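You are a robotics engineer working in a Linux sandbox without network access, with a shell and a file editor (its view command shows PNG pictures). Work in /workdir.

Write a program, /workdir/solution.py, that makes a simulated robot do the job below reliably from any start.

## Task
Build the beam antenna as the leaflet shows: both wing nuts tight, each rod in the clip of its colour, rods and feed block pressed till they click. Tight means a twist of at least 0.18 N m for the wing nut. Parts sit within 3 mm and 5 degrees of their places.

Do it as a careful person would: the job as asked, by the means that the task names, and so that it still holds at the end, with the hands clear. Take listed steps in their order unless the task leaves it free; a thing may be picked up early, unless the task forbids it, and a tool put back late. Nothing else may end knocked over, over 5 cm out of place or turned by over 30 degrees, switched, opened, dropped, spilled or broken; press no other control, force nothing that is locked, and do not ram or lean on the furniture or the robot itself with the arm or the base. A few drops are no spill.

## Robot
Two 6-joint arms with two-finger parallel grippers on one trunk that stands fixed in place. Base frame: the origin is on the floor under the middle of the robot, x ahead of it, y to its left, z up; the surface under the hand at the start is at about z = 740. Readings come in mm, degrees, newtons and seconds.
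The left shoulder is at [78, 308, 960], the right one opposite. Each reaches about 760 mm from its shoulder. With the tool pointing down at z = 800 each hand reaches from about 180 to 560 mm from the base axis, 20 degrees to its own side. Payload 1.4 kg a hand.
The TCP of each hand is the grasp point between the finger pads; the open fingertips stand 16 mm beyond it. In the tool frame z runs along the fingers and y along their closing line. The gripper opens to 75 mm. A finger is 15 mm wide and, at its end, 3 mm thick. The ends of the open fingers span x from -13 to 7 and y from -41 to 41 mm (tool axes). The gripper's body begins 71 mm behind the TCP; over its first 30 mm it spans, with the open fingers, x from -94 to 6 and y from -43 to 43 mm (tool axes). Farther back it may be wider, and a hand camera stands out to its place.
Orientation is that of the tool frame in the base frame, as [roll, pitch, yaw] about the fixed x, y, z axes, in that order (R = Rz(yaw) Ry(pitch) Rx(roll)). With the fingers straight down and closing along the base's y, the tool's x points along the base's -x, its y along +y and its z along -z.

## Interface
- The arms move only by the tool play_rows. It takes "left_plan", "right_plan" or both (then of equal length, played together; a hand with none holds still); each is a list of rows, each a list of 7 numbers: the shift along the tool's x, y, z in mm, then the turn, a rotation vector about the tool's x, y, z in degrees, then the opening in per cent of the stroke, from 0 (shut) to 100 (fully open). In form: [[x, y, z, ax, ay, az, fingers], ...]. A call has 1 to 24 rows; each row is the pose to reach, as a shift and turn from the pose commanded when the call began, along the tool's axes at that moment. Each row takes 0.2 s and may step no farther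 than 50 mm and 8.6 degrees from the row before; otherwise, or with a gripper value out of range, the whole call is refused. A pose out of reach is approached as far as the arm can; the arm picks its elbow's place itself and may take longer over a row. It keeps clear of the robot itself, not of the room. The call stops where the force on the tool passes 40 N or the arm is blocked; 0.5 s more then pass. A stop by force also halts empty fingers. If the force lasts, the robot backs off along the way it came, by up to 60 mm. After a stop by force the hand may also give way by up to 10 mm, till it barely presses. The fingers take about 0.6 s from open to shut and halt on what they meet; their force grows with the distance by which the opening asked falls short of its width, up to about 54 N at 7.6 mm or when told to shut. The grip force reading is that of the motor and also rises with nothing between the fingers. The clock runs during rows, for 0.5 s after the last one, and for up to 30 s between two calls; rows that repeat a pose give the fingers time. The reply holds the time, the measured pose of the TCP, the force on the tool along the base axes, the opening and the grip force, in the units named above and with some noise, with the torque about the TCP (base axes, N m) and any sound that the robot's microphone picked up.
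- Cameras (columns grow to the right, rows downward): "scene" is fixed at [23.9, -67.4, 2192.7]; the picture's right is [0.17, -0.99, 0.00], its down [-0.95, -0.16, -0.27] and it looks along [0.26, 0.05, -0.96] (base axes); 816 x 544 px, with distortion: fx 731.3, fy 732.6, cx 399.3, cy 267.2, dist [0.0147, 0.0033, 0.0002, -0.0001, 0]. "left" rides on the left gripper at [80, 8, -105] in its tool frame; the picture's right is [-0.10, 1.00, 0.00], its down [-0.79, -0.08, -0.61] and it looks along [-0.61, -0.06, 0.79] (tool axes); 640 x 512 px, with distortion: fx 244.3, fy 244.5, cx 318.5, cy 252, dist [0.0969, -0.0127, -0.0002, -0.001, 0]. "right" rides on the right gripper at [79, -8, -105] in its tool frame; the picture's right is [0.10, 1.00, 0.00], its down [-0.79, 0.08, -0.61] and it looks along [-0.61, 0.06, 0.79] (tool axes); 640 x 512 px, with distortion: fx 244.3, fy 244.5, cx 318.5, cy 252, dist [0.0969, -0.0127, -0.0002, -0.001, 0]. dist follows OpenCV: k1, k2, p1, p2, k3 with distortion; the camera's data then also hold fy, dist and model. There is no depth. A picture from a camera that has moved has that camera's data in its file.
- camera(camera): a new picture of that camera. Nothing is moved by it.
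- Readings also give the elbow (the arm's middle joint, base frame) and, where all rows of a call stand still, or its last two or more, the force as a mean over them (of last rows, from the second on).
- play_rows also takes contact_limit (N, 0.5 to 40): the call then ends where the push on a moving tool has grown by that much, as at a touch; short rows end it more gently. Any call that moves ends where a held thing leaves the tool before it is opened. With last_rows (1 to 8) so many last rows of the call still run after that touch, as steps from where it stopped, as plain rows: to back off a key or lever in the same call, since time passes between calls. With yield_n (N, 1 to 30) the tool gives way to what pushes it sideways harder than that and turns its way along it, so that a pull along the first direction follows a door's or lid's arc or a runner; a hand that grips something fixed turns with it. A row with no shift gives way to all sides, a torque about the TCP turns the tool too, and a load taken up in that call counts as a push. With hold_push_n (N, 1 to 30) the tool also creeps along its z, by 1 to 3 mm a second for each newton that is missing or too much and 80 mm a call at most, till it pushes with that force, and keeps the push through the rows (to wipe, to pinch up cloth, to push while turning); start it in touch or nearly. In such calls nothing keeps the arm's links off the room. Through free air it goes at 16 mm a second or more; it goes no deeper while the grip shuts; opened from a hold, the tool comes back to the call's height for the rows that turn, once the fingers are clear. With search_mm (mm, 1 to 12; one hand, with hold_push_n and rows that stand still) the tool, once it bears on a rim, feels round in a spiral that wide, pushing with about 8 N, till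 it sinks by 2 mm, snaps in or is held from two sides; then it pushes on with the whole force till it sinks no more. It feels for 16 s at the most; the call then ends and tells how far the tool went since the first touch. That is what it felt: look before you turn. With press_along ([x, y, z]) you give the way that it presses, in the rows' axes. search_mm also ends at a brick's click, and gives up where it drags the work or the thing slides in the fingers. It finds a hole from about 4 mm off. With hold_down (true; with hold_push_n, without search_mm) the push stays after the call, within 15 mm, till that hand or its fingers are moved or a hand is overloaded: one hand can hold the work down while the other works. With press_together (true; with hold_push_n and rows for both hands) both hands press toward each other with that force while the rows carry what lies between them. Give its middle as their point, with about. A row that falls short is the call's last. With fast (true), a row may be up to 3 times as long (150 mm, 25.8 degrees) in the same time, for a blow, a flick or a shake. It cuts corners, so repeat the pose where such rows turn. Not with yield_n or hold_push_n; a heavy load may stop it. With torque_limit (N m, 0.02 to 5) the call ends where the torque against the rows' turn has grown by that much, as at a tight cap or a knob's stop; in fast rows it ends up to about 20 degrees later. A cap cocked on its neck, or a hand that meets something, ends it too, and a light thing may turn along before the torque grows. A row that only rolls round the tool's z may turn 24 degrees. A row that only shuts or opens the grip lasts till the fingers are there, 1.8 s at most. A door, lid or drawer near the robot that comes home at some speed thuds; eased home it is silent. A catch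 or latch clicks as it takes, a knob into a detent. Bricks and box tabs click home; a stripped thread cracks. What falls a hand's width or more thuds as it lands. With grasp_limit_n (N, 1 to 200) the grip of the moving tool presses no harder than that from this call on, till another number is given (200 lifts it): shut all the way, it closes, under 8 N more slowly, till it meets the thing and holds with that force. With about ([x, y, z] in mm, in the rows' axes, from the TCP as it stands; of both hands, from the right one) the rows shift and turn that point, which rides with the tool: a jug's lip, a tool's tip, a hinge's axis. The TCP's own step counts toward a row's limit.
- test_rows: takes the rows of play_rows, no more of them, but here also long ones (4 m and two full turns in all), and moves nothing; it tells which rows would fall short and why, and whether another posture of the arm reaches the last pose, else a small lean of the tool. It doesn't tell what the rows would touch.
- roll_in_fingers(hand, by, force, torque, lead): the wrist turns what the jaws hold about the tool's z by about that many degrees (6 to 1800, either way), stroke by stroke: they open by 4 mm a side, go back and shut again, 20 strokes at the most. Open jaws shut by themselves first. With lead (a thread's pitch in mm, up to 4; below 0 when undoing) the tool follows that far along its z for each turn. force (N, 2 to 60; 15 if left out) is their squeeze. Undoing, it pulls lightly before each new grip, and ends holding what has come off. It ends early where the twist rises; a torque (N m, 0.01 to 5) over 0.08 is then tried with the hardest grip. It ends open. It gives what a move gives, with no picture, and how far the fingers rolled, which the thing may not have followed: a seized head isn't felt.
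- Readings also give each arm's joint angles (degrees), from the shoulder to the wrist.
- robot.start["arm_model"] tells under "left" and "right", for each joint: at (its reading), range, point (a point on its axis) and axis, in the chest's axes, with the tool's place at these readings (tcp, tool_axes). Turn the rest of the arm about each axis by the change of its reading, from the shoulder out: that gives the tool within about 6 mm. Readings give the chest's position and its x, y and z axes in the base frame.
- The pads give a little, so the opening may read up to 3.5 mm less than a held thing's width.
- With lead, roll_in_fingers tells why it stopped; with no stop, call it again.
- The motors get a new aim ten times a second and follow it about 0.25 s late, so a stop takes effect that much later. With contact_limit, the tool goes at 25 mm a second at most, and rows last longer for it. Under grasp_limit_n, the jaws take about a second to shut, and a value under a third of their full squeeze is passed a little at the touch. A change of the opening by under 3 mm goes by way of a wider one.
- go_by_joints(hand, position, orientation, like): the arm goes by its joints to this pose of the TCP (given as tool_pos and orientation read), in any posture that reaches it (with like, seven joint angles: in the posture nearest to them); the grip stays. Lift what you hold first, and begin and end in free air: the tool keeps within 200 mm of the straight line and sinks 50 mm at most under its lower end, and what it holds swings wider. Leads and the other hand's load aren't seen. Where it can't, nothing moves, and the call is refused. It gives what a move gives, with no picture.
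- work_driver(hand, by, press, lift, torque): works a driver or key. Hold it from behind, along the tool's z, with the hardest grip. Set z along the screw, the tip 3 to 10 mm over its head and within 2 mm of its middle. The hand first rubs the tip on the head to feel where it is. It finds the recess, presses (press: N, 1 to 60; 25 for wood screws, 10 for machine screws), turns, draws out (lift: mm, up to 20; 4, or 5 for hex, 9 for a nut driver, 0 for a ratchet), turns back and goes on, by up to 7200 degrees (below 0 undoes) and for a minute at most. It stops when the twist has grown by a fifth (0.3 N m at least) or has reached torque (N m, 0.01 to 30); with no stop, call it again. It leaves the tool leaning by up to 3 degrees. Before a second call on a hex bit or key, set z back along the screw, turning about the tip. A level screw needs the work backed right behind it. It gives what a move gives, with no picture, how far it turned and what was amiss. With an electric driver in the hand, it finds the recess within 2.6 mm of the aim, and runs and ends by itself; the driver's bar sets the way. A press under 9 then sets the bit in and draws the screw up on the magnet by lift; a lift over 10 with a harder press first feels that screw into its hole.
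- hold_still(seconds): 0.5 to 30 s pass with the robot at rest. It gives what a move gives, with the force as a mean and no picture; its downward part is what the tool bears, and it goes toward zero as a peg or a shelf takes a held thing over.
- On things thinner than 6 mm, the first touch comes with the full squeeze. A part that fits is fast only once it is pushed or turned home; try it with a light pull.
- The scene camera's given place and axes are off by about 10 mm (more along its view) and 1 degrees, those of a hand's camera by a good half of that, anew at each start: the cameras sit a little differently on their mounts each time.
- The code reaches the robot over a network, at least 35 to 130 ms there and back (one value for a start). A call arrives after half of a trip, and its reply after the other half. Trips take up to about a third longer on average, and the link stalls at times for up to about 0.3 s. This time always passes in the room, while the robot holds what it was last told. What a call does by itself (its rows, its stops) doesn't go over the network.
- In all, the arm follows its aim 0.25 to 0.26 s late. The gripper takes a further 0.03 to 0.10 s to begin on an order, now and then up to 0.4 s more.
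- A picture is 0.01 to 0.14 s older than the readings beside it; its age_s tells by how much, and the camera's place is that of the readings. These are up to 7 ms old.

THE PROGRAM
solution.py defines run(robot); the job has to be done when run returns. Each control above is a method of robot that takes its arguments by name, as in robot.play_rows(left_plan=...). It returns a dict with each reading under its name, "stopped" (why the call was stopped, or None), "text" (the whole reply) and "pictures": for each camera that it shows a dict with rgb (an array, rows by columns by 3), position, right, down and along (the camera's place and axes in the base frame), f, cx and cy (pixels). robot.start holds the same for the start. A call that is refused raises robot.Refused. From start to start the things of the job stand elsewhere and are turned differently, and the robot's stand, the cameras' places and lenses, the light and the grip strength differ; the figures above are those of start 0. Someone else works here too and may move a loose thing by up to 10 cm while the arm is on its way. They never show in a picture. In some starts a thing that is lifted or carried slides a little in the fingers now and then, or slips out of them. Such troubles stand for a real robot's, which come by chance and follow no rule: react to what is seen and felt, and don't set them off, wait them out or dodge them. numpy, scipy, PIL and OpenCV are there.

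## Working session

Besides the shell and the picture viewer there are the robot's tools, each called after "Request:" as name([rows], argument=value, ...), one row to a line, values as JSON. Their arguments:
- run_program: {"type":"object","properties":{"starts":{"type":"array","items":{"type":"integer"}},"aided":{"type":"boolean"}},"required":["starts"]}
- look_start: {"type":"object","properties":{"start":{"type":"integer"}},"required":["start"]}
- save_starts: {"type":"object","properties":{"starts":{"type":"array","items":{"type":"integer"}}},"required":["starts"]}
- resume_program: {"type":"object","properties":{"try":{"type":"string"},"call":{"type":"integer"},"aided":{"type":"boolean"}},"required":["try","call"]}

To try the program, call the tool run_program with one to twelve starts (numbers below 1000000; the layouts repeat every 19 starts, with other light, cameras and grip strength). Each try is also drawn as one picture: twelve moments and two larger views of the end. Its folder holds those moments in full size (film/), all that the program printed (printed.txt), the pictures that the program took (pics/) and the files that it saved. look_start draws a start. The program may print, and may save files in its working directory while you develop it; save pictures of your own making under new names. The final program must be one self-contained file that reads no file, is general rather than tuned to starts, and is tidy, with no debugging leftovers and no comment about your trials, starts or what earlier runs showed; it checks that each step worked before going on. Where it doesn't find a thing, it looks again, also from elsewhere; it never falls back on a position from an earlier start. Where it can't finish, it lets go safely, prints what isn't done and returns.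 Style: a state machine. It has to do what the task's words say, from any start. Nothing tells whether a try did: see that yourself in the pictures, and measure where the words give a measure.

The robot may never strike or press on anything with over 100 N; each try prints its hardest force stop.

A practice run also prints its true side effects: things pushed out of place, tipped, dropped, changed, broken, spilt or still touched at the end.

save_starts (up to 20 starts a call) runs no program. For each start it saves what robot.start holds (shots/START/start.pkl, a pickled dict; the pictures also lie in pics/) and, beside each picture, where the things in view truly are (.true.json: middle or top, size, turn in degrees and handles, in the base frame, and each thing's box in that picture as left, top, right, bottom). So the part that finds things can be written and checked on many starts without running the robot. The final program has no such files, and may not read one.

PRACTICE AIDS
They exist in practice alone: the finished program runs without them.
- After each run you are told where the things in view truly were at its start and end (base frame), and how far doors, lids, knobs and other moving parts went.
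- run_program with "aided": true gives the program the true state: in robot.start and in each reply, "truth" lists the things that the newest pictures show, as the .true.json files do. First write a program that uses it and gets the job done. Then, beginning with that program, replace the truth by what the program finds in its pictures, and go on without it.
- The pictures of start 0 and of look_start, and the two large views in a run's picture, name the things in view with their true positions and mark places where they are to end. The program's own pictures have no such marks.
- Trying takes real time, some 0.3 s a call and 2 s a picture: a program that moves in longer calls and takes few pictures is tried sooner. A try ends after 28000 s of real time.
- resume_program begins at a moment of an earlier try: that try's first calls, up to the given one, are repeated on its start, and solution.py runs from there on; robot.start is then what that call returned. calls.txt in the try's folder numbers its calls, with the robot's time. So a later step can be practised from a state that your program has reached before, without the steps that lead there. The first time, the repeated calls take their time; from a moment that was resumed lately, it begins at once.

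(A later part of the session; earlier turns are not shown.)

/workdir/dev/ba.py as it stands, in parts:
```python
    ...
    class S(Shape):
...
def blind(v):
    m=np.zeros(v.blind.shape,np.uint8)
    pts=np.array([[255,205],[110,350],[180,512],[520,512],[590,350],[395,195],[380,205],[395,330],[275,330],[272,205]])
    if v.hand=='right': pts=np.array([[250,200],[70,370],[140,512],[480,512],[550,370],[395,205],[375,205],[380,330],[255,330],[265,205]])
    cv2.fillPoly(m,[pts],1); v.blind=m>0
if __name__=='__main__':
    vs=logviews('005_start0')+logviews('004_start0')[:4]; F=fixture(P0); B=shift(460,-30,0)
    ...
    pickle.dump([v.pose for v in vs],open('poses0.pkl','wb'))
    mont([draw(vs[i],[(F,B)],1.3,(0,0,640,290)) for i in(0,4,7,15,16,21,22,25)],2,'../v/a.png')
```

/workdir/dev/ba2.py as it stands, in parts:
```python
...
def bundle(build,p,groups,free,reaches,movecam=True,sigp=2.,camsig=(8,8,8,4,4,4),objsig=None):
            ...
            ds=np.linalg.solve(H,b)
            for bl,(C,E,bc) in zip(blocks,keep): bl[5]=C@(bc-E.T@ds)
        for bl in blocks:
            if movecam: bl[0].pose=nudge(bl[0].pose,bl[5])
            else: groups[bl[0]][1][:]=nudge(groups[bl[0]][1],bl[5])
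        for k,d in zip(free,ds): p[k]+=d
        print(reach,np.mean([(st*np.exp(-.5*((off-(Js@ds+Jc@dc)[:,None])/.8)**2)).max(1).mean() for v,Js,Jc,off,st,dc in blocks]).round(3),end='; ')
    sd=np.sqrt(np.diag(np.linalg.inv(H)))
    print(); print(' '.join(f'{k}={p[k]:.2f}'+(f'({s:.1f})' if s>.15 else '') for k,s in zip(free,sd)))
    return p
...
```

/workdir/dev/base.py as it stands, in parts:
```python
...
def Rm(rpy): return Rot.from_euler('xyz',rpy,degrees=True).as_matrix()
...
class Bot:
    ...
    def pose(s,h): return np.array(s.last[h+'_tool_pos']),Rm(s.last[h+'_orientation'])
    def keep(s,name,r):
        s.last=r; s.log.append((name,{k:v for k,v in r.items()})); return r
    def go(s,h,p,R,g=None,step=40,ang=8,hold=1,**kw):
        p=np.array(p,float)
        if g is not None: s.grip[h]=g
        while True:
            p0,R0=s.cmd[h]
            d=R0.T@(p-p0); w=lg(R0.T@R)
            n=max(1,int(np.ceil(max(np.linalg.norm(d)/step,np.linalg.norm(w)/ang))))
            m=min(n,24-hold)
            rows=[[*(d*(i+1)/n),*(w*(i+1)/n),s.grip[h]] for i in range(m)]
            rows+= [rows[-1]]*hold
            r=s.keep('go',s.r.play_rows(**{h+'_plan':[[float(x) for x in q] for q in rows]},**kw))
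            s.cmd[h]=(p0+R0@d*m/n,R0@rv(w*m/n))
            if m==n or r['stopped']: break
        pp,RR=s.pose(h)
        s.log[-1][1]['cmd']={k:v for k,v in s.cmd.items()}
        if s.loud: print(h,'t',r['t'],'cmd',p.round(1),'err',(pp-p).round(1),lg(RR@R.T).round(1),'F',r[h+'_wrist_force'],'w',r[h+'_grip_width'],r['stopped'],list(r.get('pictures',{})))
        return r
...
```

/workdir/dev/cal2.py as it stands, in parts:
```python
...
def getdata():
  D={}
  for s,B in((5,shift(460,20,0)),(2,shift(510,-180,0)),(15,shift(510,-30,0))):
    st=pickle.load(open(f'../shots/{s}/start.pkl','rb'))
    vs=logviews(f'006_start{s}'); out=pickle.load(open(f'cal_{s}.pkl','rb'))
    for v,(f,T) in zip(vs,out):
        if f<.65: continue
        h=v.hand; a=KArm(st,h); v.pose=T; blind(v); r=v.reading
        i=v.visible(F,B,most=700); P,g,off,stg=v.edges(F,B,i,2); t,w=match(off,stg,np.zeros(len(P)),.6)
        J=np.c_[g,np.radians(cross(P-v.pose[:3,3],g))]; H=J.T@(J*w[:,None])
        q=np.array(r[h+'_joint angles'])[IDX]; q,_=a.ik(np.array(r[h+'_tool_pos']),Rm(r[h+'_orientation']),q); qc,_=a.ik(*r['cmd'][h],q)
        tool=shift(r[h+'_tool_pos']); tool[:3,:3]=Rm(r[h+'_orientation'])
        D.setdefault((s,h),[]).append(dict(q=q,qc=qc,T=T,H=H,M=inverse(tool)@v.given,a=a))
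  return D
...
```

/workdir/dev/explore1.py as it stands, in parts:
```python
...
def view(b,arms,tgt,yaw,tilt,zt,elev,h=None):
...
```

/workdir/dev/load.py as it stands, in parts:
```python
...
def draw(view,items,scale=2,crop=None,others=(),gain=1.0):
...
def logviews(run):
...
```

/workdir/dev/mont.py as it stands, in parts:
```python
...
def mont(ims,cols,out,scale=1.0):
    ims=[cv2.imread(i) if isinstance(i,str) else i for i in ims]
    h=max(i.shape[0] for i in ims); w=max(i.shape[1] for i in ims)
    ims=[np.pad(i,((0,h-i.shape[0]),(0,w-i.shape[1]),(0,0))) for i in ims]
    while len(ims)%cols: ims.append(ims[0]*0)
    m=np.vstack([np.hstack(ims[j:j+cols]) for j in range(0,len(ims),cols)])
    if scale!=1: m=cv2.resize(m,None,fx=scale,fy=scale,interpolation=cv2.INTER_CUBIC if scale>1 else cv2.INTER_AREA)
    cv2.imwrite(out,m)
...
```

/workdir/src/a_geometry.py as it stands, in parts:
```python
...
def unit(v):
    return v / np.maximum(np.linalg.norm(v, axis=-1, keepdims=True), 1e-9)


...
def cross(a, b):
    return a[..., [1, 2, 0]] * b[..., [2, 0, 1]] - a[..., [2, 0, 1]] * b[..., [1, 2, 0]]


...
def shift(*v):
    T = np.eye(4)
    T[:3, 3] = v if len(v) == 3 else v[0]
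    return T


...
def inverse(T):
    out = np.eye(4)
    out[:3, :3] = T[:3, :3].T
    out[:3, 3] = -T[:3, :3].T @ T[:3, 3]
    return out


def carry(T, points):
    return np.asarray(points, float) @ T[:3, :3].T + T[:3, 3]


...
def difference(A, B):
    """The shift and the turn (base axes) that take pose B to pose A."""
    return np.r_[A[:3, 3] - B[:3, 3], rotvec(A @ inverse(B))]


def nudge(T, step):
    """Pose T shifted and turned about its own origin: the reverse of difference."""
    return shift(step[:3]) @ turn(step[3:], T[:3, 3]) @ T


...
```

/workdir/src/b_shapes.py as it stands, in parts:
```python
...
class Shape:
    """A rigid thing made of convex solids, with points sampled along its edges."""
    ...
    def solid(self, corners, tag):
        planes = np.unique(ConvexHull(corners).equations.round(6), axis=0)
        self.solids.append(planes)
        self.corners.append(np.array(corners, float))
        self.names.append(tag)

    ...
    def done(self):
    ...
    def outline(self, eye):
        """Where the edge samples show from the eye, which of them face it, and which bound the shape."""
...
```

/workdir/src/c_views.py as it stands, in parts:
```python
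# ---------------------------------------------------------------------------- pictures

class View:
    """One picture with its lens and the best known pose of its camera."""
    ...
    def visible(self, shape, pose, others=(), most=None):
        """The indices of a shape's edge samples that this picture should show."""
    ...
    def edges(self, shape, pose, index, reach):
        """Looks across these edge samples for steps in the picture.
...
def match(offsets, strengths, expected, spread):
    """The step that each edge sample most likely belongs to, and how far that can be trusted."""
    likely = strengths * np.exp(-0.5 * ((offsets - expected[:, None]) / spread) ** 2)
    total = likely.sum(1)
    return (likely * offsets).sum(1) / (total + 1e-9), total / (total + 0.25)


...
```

View /workdir/v/a.png

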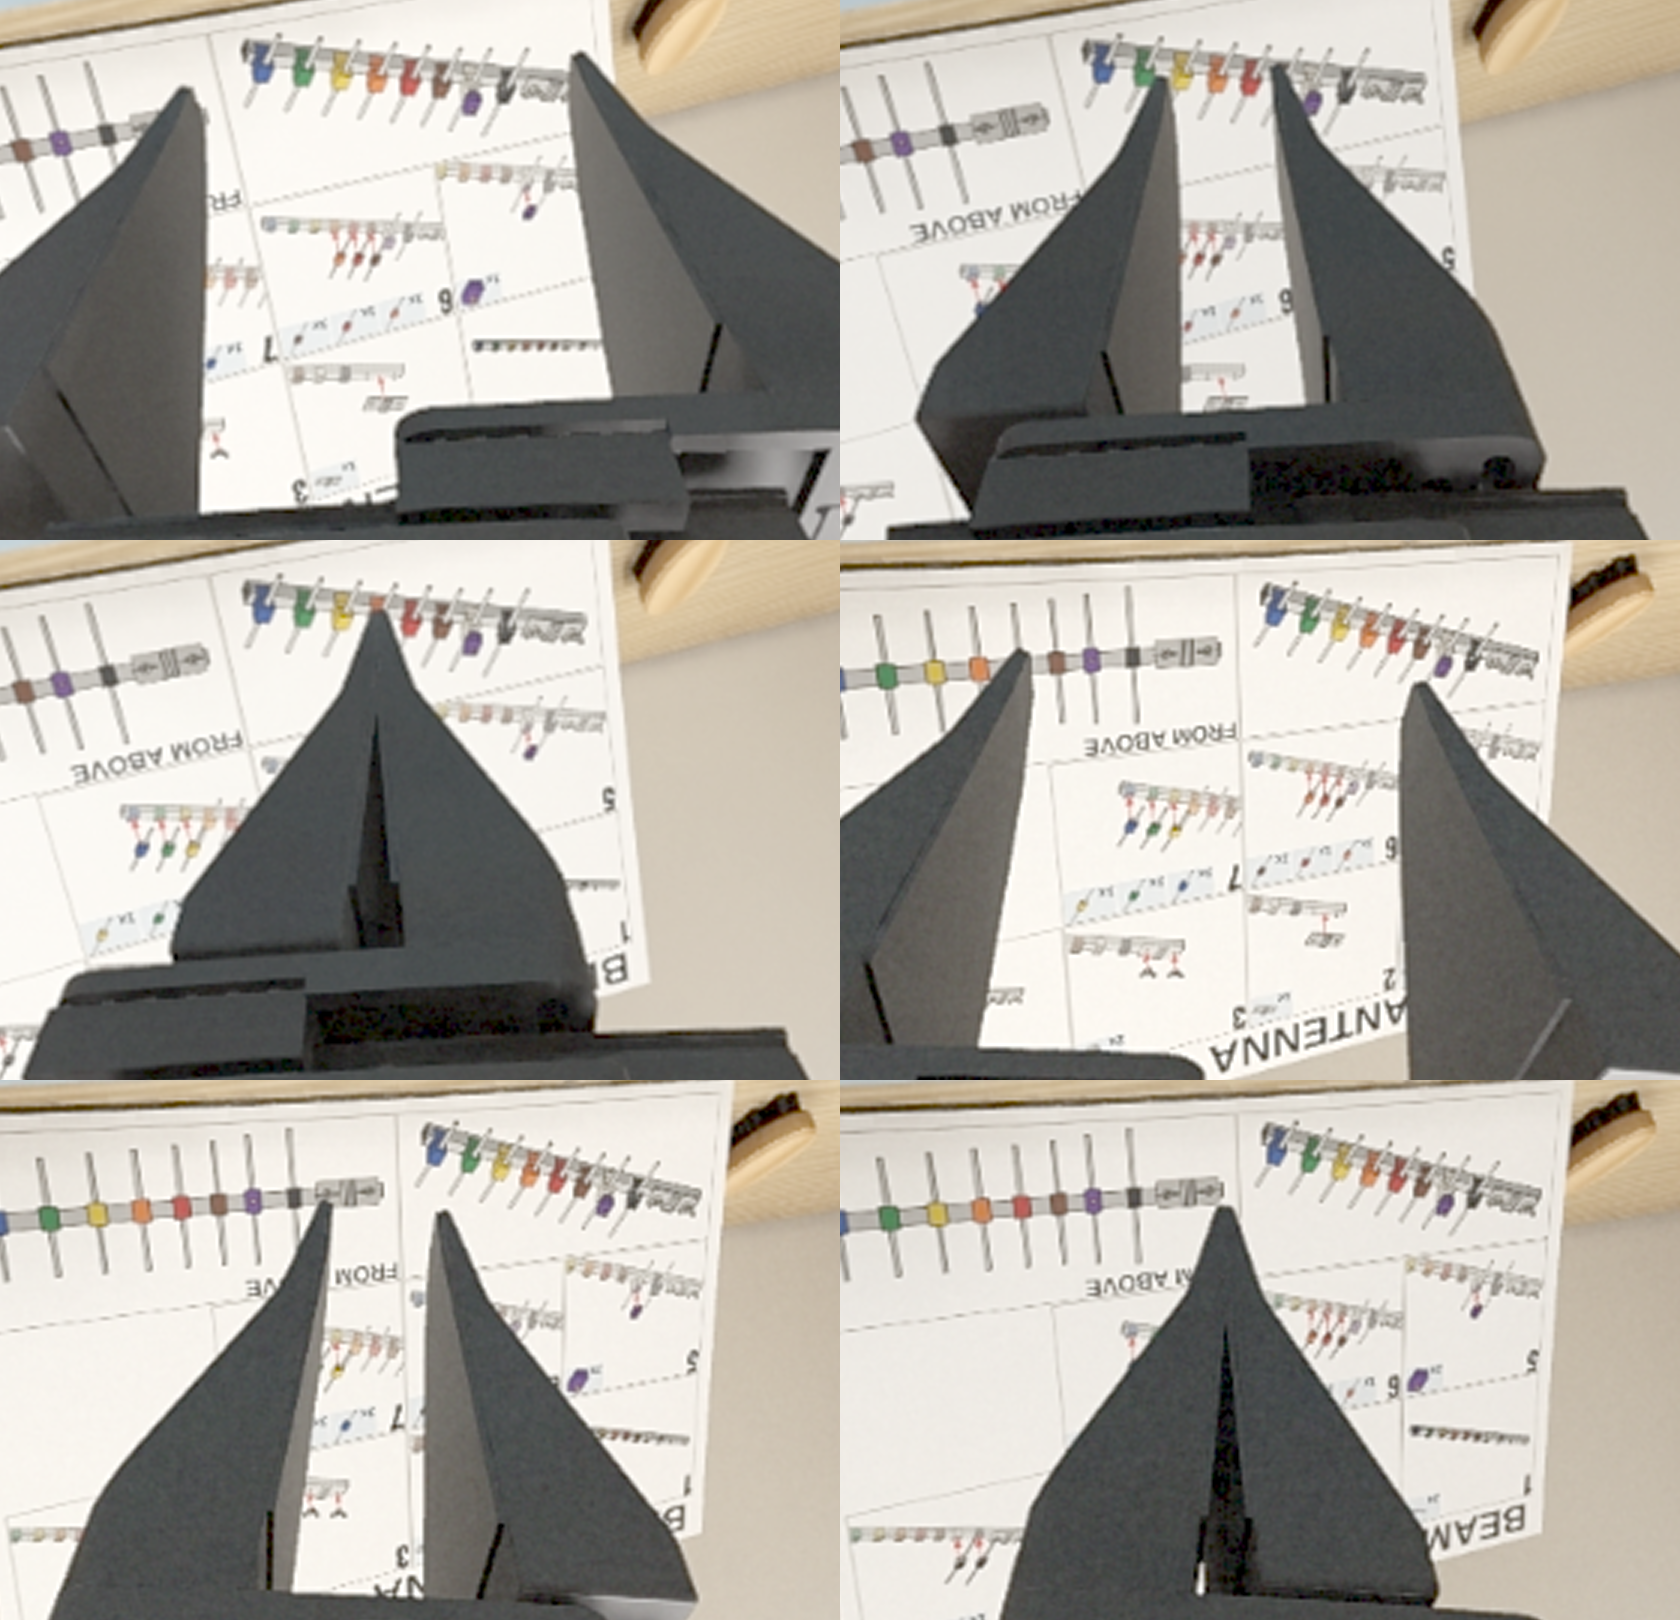

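View /workdir/v/b.png

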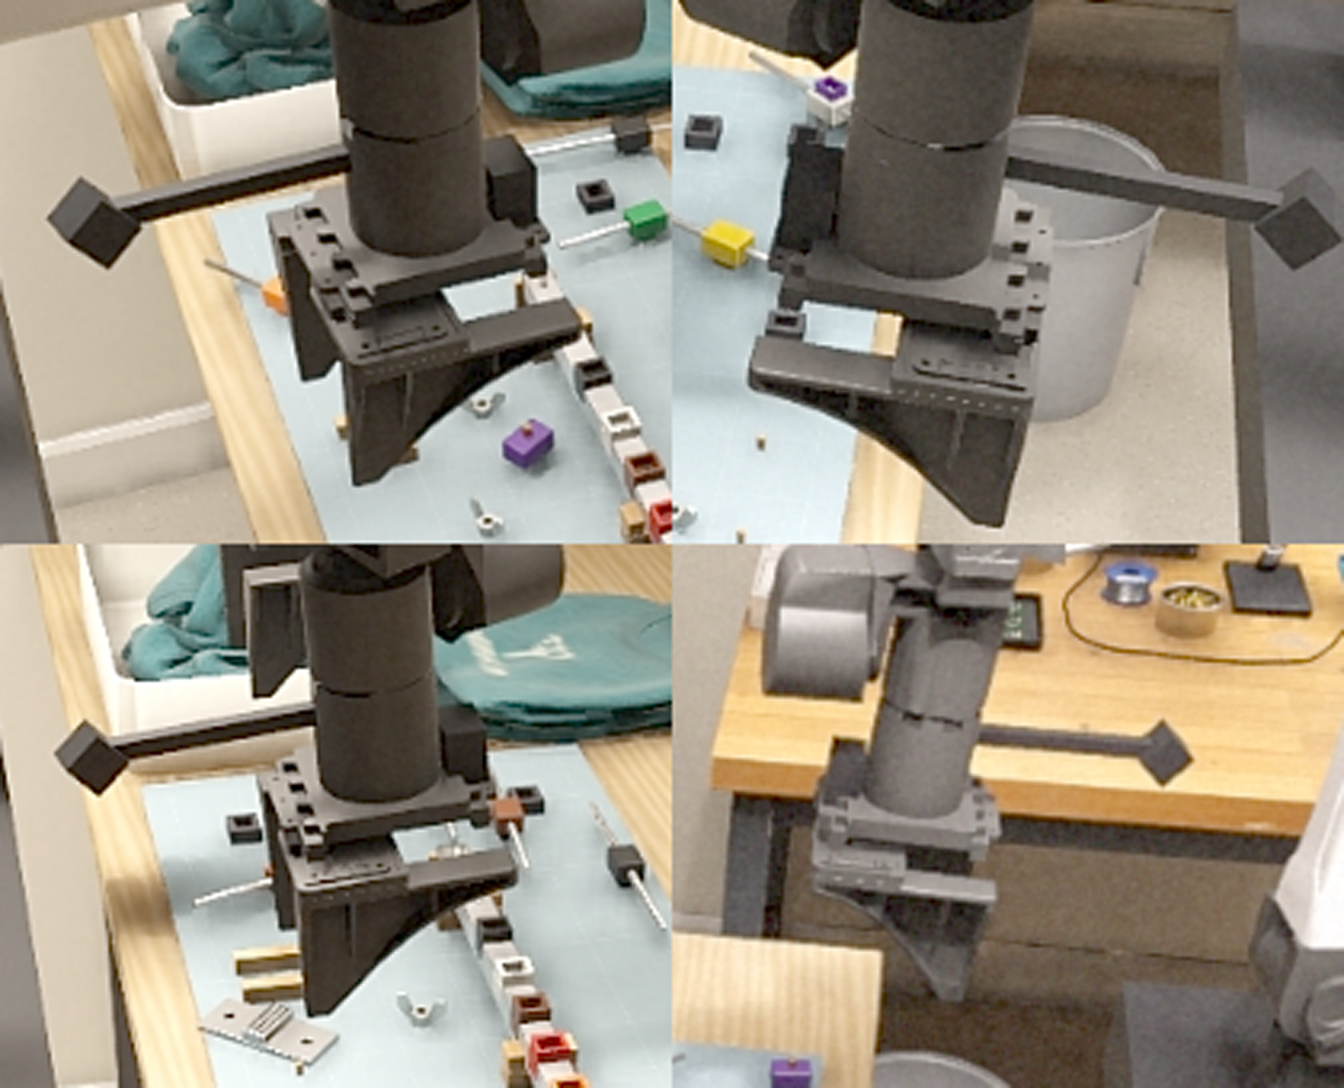

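```bash
cd /workdir/dev; cat > ba3.py <<'E'
from ba import *
from kin import Rm
class CS(Shape):
    def __init__(s,spacing,sp): Shape.__init__(s,spacing); s.sp=sp; s.counts=[]; s.ci=0; s.cc=[]
    def edge(s,a,b,n1,n2,tag,radius=0.,kind=SHARP,count=None):
        if s.sp is not None: count=s.sp[len(s.counts)]
        k=len(s.rows); Shape.edge(s,a,b,n1,n2,tag,radius,kind,count); s.counts.append(len(s.rows)-k)
    def circle(s,middle,axis,radius,tag,hole=False):
        o=s.spacing; s.spacing=2*np.pi*radius/16; Shape.circle(s,middle,axis,radius,tag,hole); s.spacing=o
def bundle2(build,p,groups,free,reaches,objsig,sigp=2.):
    """groups: [views,pose,others]; view.arg is given to build"""
    p=dict(p); p0=dict(p); start=[g[1].copy() for g in groups]
    for reach in reaches:
        cache={}; blocks=[]
        for gi,(vs,B,oth) in enumerate(groups):
            rows=[]
            for v in vs:
                a=getattr(v,'arg',None)
                if a not in cache:
                    F=build(p,None,a); cache[a]=(F,[build({**p,k:p[k]+.01},F.counts,a) for k in free])
                F,D=cache[a]; i=v.visible(F,B,oth)
                if len(i)<10: continue
                P,g,off,st=v.edges(F,B,i,reach); eye=carry(inverse(B),v.pose[:3,3])
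                Js=np.stack([((carry(B,d.outline(eye)[0][i])-P)*g).sum(1)/.01 for d in D],1).clip(-30,30)
                rows.append((Js,np.c_[g,np.radians(cross(P-B[:3,3],g))],off,st))
            if rows: blocks.append([gi,*[np.concatenate(x) for x in zip(*rows)],np.zeros(6)])
        ds=np.zeros(len(free)); S=np.diag(1/np.square(objsig))
        for spread in np.geomspace(reach/2,max(.5,reach/5),6):
            H=np.eye(len(free))/sigp**2; b=np.array([p0[k]-p[k] for k in free])/sigp**2; keep=[]
            for gi,Js,Jc,off,st,dc in blocks:
                t,w=match(off,st,Js@ds+Jc@dc,spread)
                C=np.linalg.inv(Jc.T@(Jc*w[:,None])+S); E=Js.T@(Jc*w[:,None]); bc=Jc.T@(w*t)-S@difference(groups[gi][1],start[gi])
                H+=Js.T@(Js*w[:,None])-E@C@E.T; b+=Js.T@(w*t)-E@C@bc; keep.append((C,E,bc))
            ds=np.linalg.solve(H,b)
            for bl,(C,E,bc) in zip(blocks,keep): bl[5]=C@(bc-E.T@ds)
        for bl in blocks: groups[bl[0]][1][:]=nudge(groups[bl[0]][1],bl[5])
        for k,d in zip(free,ds): p[k]+=d
        print(np.mean([(st*np.exp(-.5*((off-(Js@ds+Jc@dc)[:,None])/.8)**2)).max(1).mean() for v,Js,Jc,off,st,dc in blocks]).round(3),end='; ')
    sd=np.sqrt(np.diag(np.linalg.inv(H)))
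    print(); print(' '.join(f'{k}={p[k]:.2f}'+(f'({s:.1f})' if s>.15 else '') for k,s in zip(free,sd)))
    return p
ZS=[16,8,-2,-20,-38]
FP=dict(zt=16)
for i,(xf,xb,yi,yo) in enumerate([(5,-4,0,2),(6,-9,0,4),(6,-14,0,7),(6,-27,.5,16),(6,-42,2,25)]): FP.update({f'xf{i}':xf,f'xb{i}':xb,f'yi{i}':yi,f'yo{i}':yo})
def fingers(p,sp,w):
    s=CS(1.5,sp); zs=[p['zt']]+ZS[1:]
    for sg in(-1,1):
        ring=[np.array([[p[f'xf{i}'],sg*(w/2+p[f'yo{i}']),z],[p[f'xf{i}'],sg*(w/2+p[f'yi{i}']),z],[p[f'xb{i}'],sg*(w/2+p[f'yi{i}']),z],[p[f'xb{i}'],sg*(w/2+p[f'yi{i}']+2),z]]) for i,z in enumerate(zs)]
        s.edge(ring[0][0],ring[0][1],X,Z,'f',count=2)
        s.edge(ring[0][1],ring[0][2],-sg*Y,Z,'f')
        for a,b in zip(ring,ring[1:]):
            s.edge(a[0],b[0],X,unit(sg*Y+.5*Z-.3*X),'f'); s.edge(a[1],b[1],X,-sg*Y,'f'); s.edge(a[2],b[2],-X,-sg*Y,'f')
            s.solid(np.vstack([a,b]),'f')
    return s.done()
def toolview(v,r,h):
    tool=shift(r[h+'_tool_pos']); tool[:3,:3]=Rm(r[h+'_orientation']); v.pose=inverse(tool)@v.pose; v.arg=round(r[h+'_grip_width']*2)/2; v.blind[318:]=True; return v
if __name__=='__main__':
    G=[]; vs=logviews('007_start11')
    for h,idx in(('left',(4,5,6,7,8,9)),('right',(15,16,17,18,19,20))): G.append([[toolview(vs[i],vs[i].reading,h) for i in idx],np.eye(4),()])
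    for s in(5,15):
        vs=logviews(f'006_start{s}'); G.append([[toolview(v,v.reading,'left') for v in vs[29:35]],np.eye(4),()])
    print([v.arg for v in G[0][0]],G[0][0][0].pose[:3,3],G[1][0][0].pose[:3,3])
    F0=fingers(FP,None,75)
    for g in G:
        g[1][:]=max((fit(F0,shift(*d),g[0][:1],[4,4,4,.3,.3,.3],(8,5,3)) for d in itertools.product((-5,0,5),(-4,0,4),(0,))),key=lambda r:r[1])[0]
    free=[k for k in FP if k not in('zt','xf2','yi0')]
    p=bundle2(fingers,FP,G,free,(8,6,5,4,3,3,2,2),[4,4,4,.5,.5,.5])
    for g in G: print(difference(g[1],np.eye(4)))
    F0=fingers(p,None,75); O=[]
    for s in range(38):
        st=pickle.load(open(f'../shots/{s}/start.pkl','rb'))
        for h in('left','right'):
            v=toolview(View(st['pictures'][h]),st,h)
            T,f,_=max((fit(F0,shift(*d),[v],[4,4,4,.5,.5,.5],(8,5,3,2),prior=np.eye(4)) for d in itertools.product((-5,0,5),(-4,0,4),(0,))),key=lambda r:r[1]); O.append([*difference(T,np.eye(4)),f])
    O=np.array(O); print(np.median(O,0),O.std(0),O.min(0),O.max(0))
    pickle.dump(p,open('pf.pkl','wb'))
    mont([draw(v,[(fingers(p,None,v.arg),g[1])],2.5,(190,190,470,330),gain=2) for g in G[:3] for v in(g[0][0],g[0][3])],2,'../v/a.png')
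E
time python3 ba3.py
```

```text
[75.0, 53.0, 30.0, 20.0, 8.0, 0.0] [  80.09    8.01 -104.42] [  79.66   -7.93 -105.4 ]
0.471; 0.595; 0.666; 0.732; 0.76; 0.757; 0.756; 0.755; 
xf0=5.72(0.2) xb0=-3.83(0.6) yo0=2.75 xf1=6.22(0.3) xb1=-11.20(0.6) yi1=-0.04 yo1=4.15 xb2=-20.74(0.4) yi2=0.31 yo2=5.62 xf3=7.33(0.2) xb3=-34.74(0.5) yi3=1.08 yo3=9.83 xf4=6.53(0.3) xb4=-44.29(1.7) yi4=2.44 yo4=18.67(0.2)
[ 3.05 -0.36  9.67 -0.06  0.64 -0.15]
[-4.94 -0.57  0.02  0.23 -0.16 -0.08]
[ 2.55  1.61 -8.44  0.38  0.18 -0.66]
[ 2.64  1.93  2.43 -0.45  0.61 -0.08]
[-0.14 -0.21  0.25  0.07  0.25  0.01  0.78] [4.95 3.63 6.58 0.36 0.27 0.25 0.13] [-11.24  -6.95 -13.07  -1.12  -0.44  -0.64   0.29] [ 8.84  6.53 16.5   0.7   1.11  0.66  0.9 ]
real	0m11.431s
user	0m10.920s
sys	0m0.451s
```

View /workdir/v/a.png

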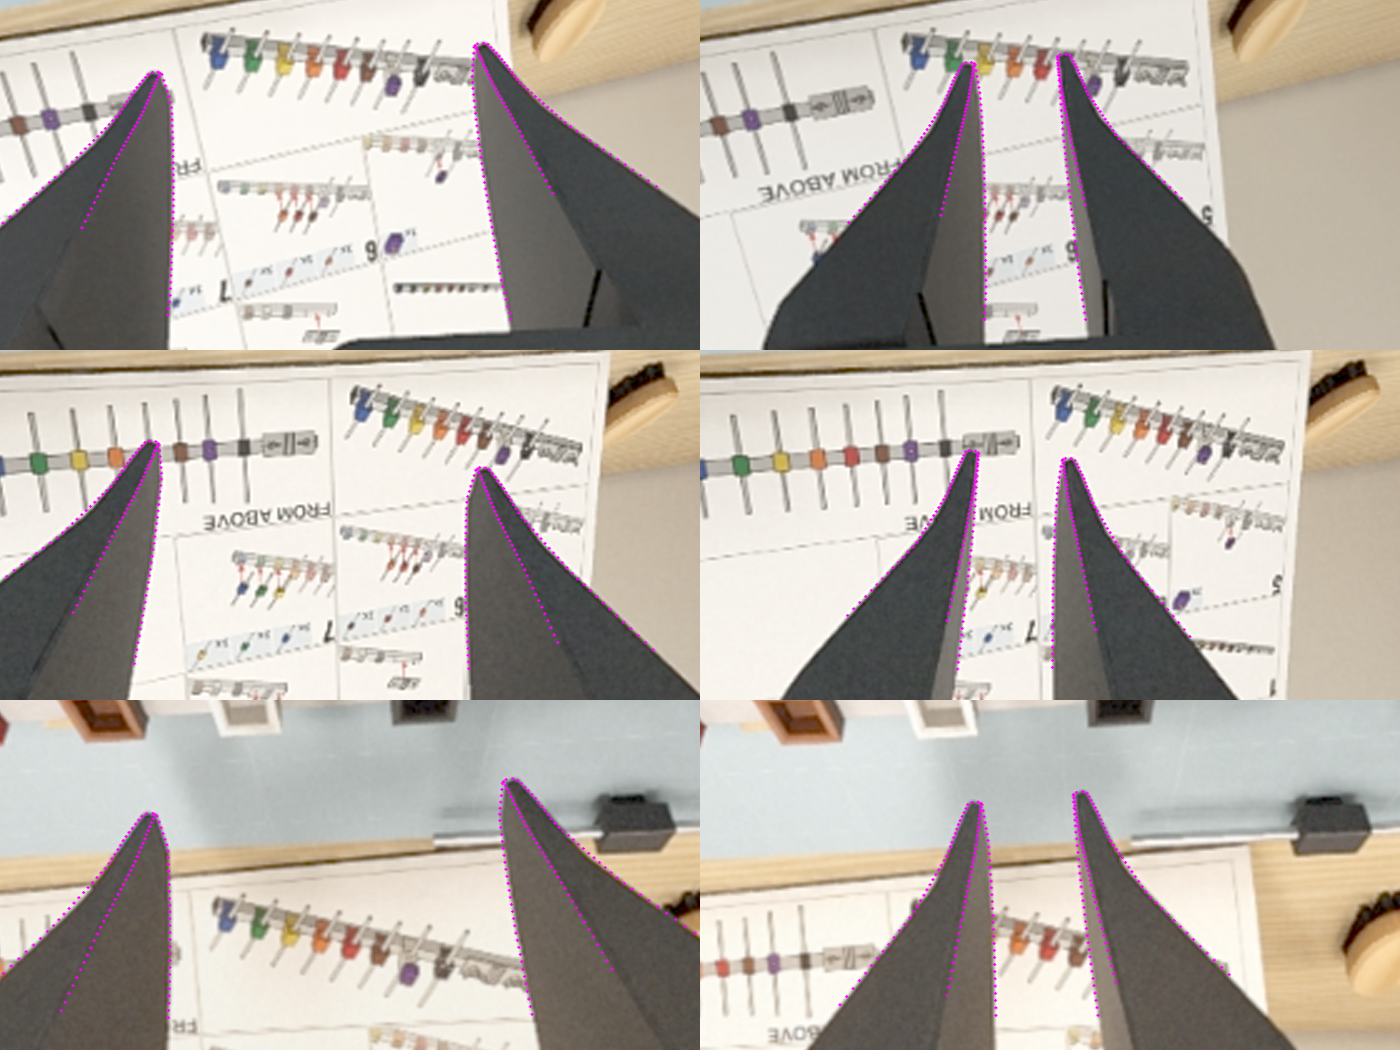

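```bash
cd /workdir; ls; wc -l src/* dev/*.py
```

```text
dev
pics
runs
shots
solution.py
src
start0
v
   91 src/a_geometry.py
  121 src/b_shapes.py
  127 src/c_views.py
   18 dev/an1.py
   52 dev/ba.py
   45 dev/ba2.py
   77 dev/ba3.py
   36 dev/base.py
   14 dev/cal1.py
   46 dev/cal2.py
   27 dev/cal3.py
   38 dev/cal4.py
   40 dev/explore1.py
   36 dev/explore2.py
   21 dev/explore3.py
   35 dev/kin.py
   27 dev/load.py
   11 dev/mont.py
  862 total
```

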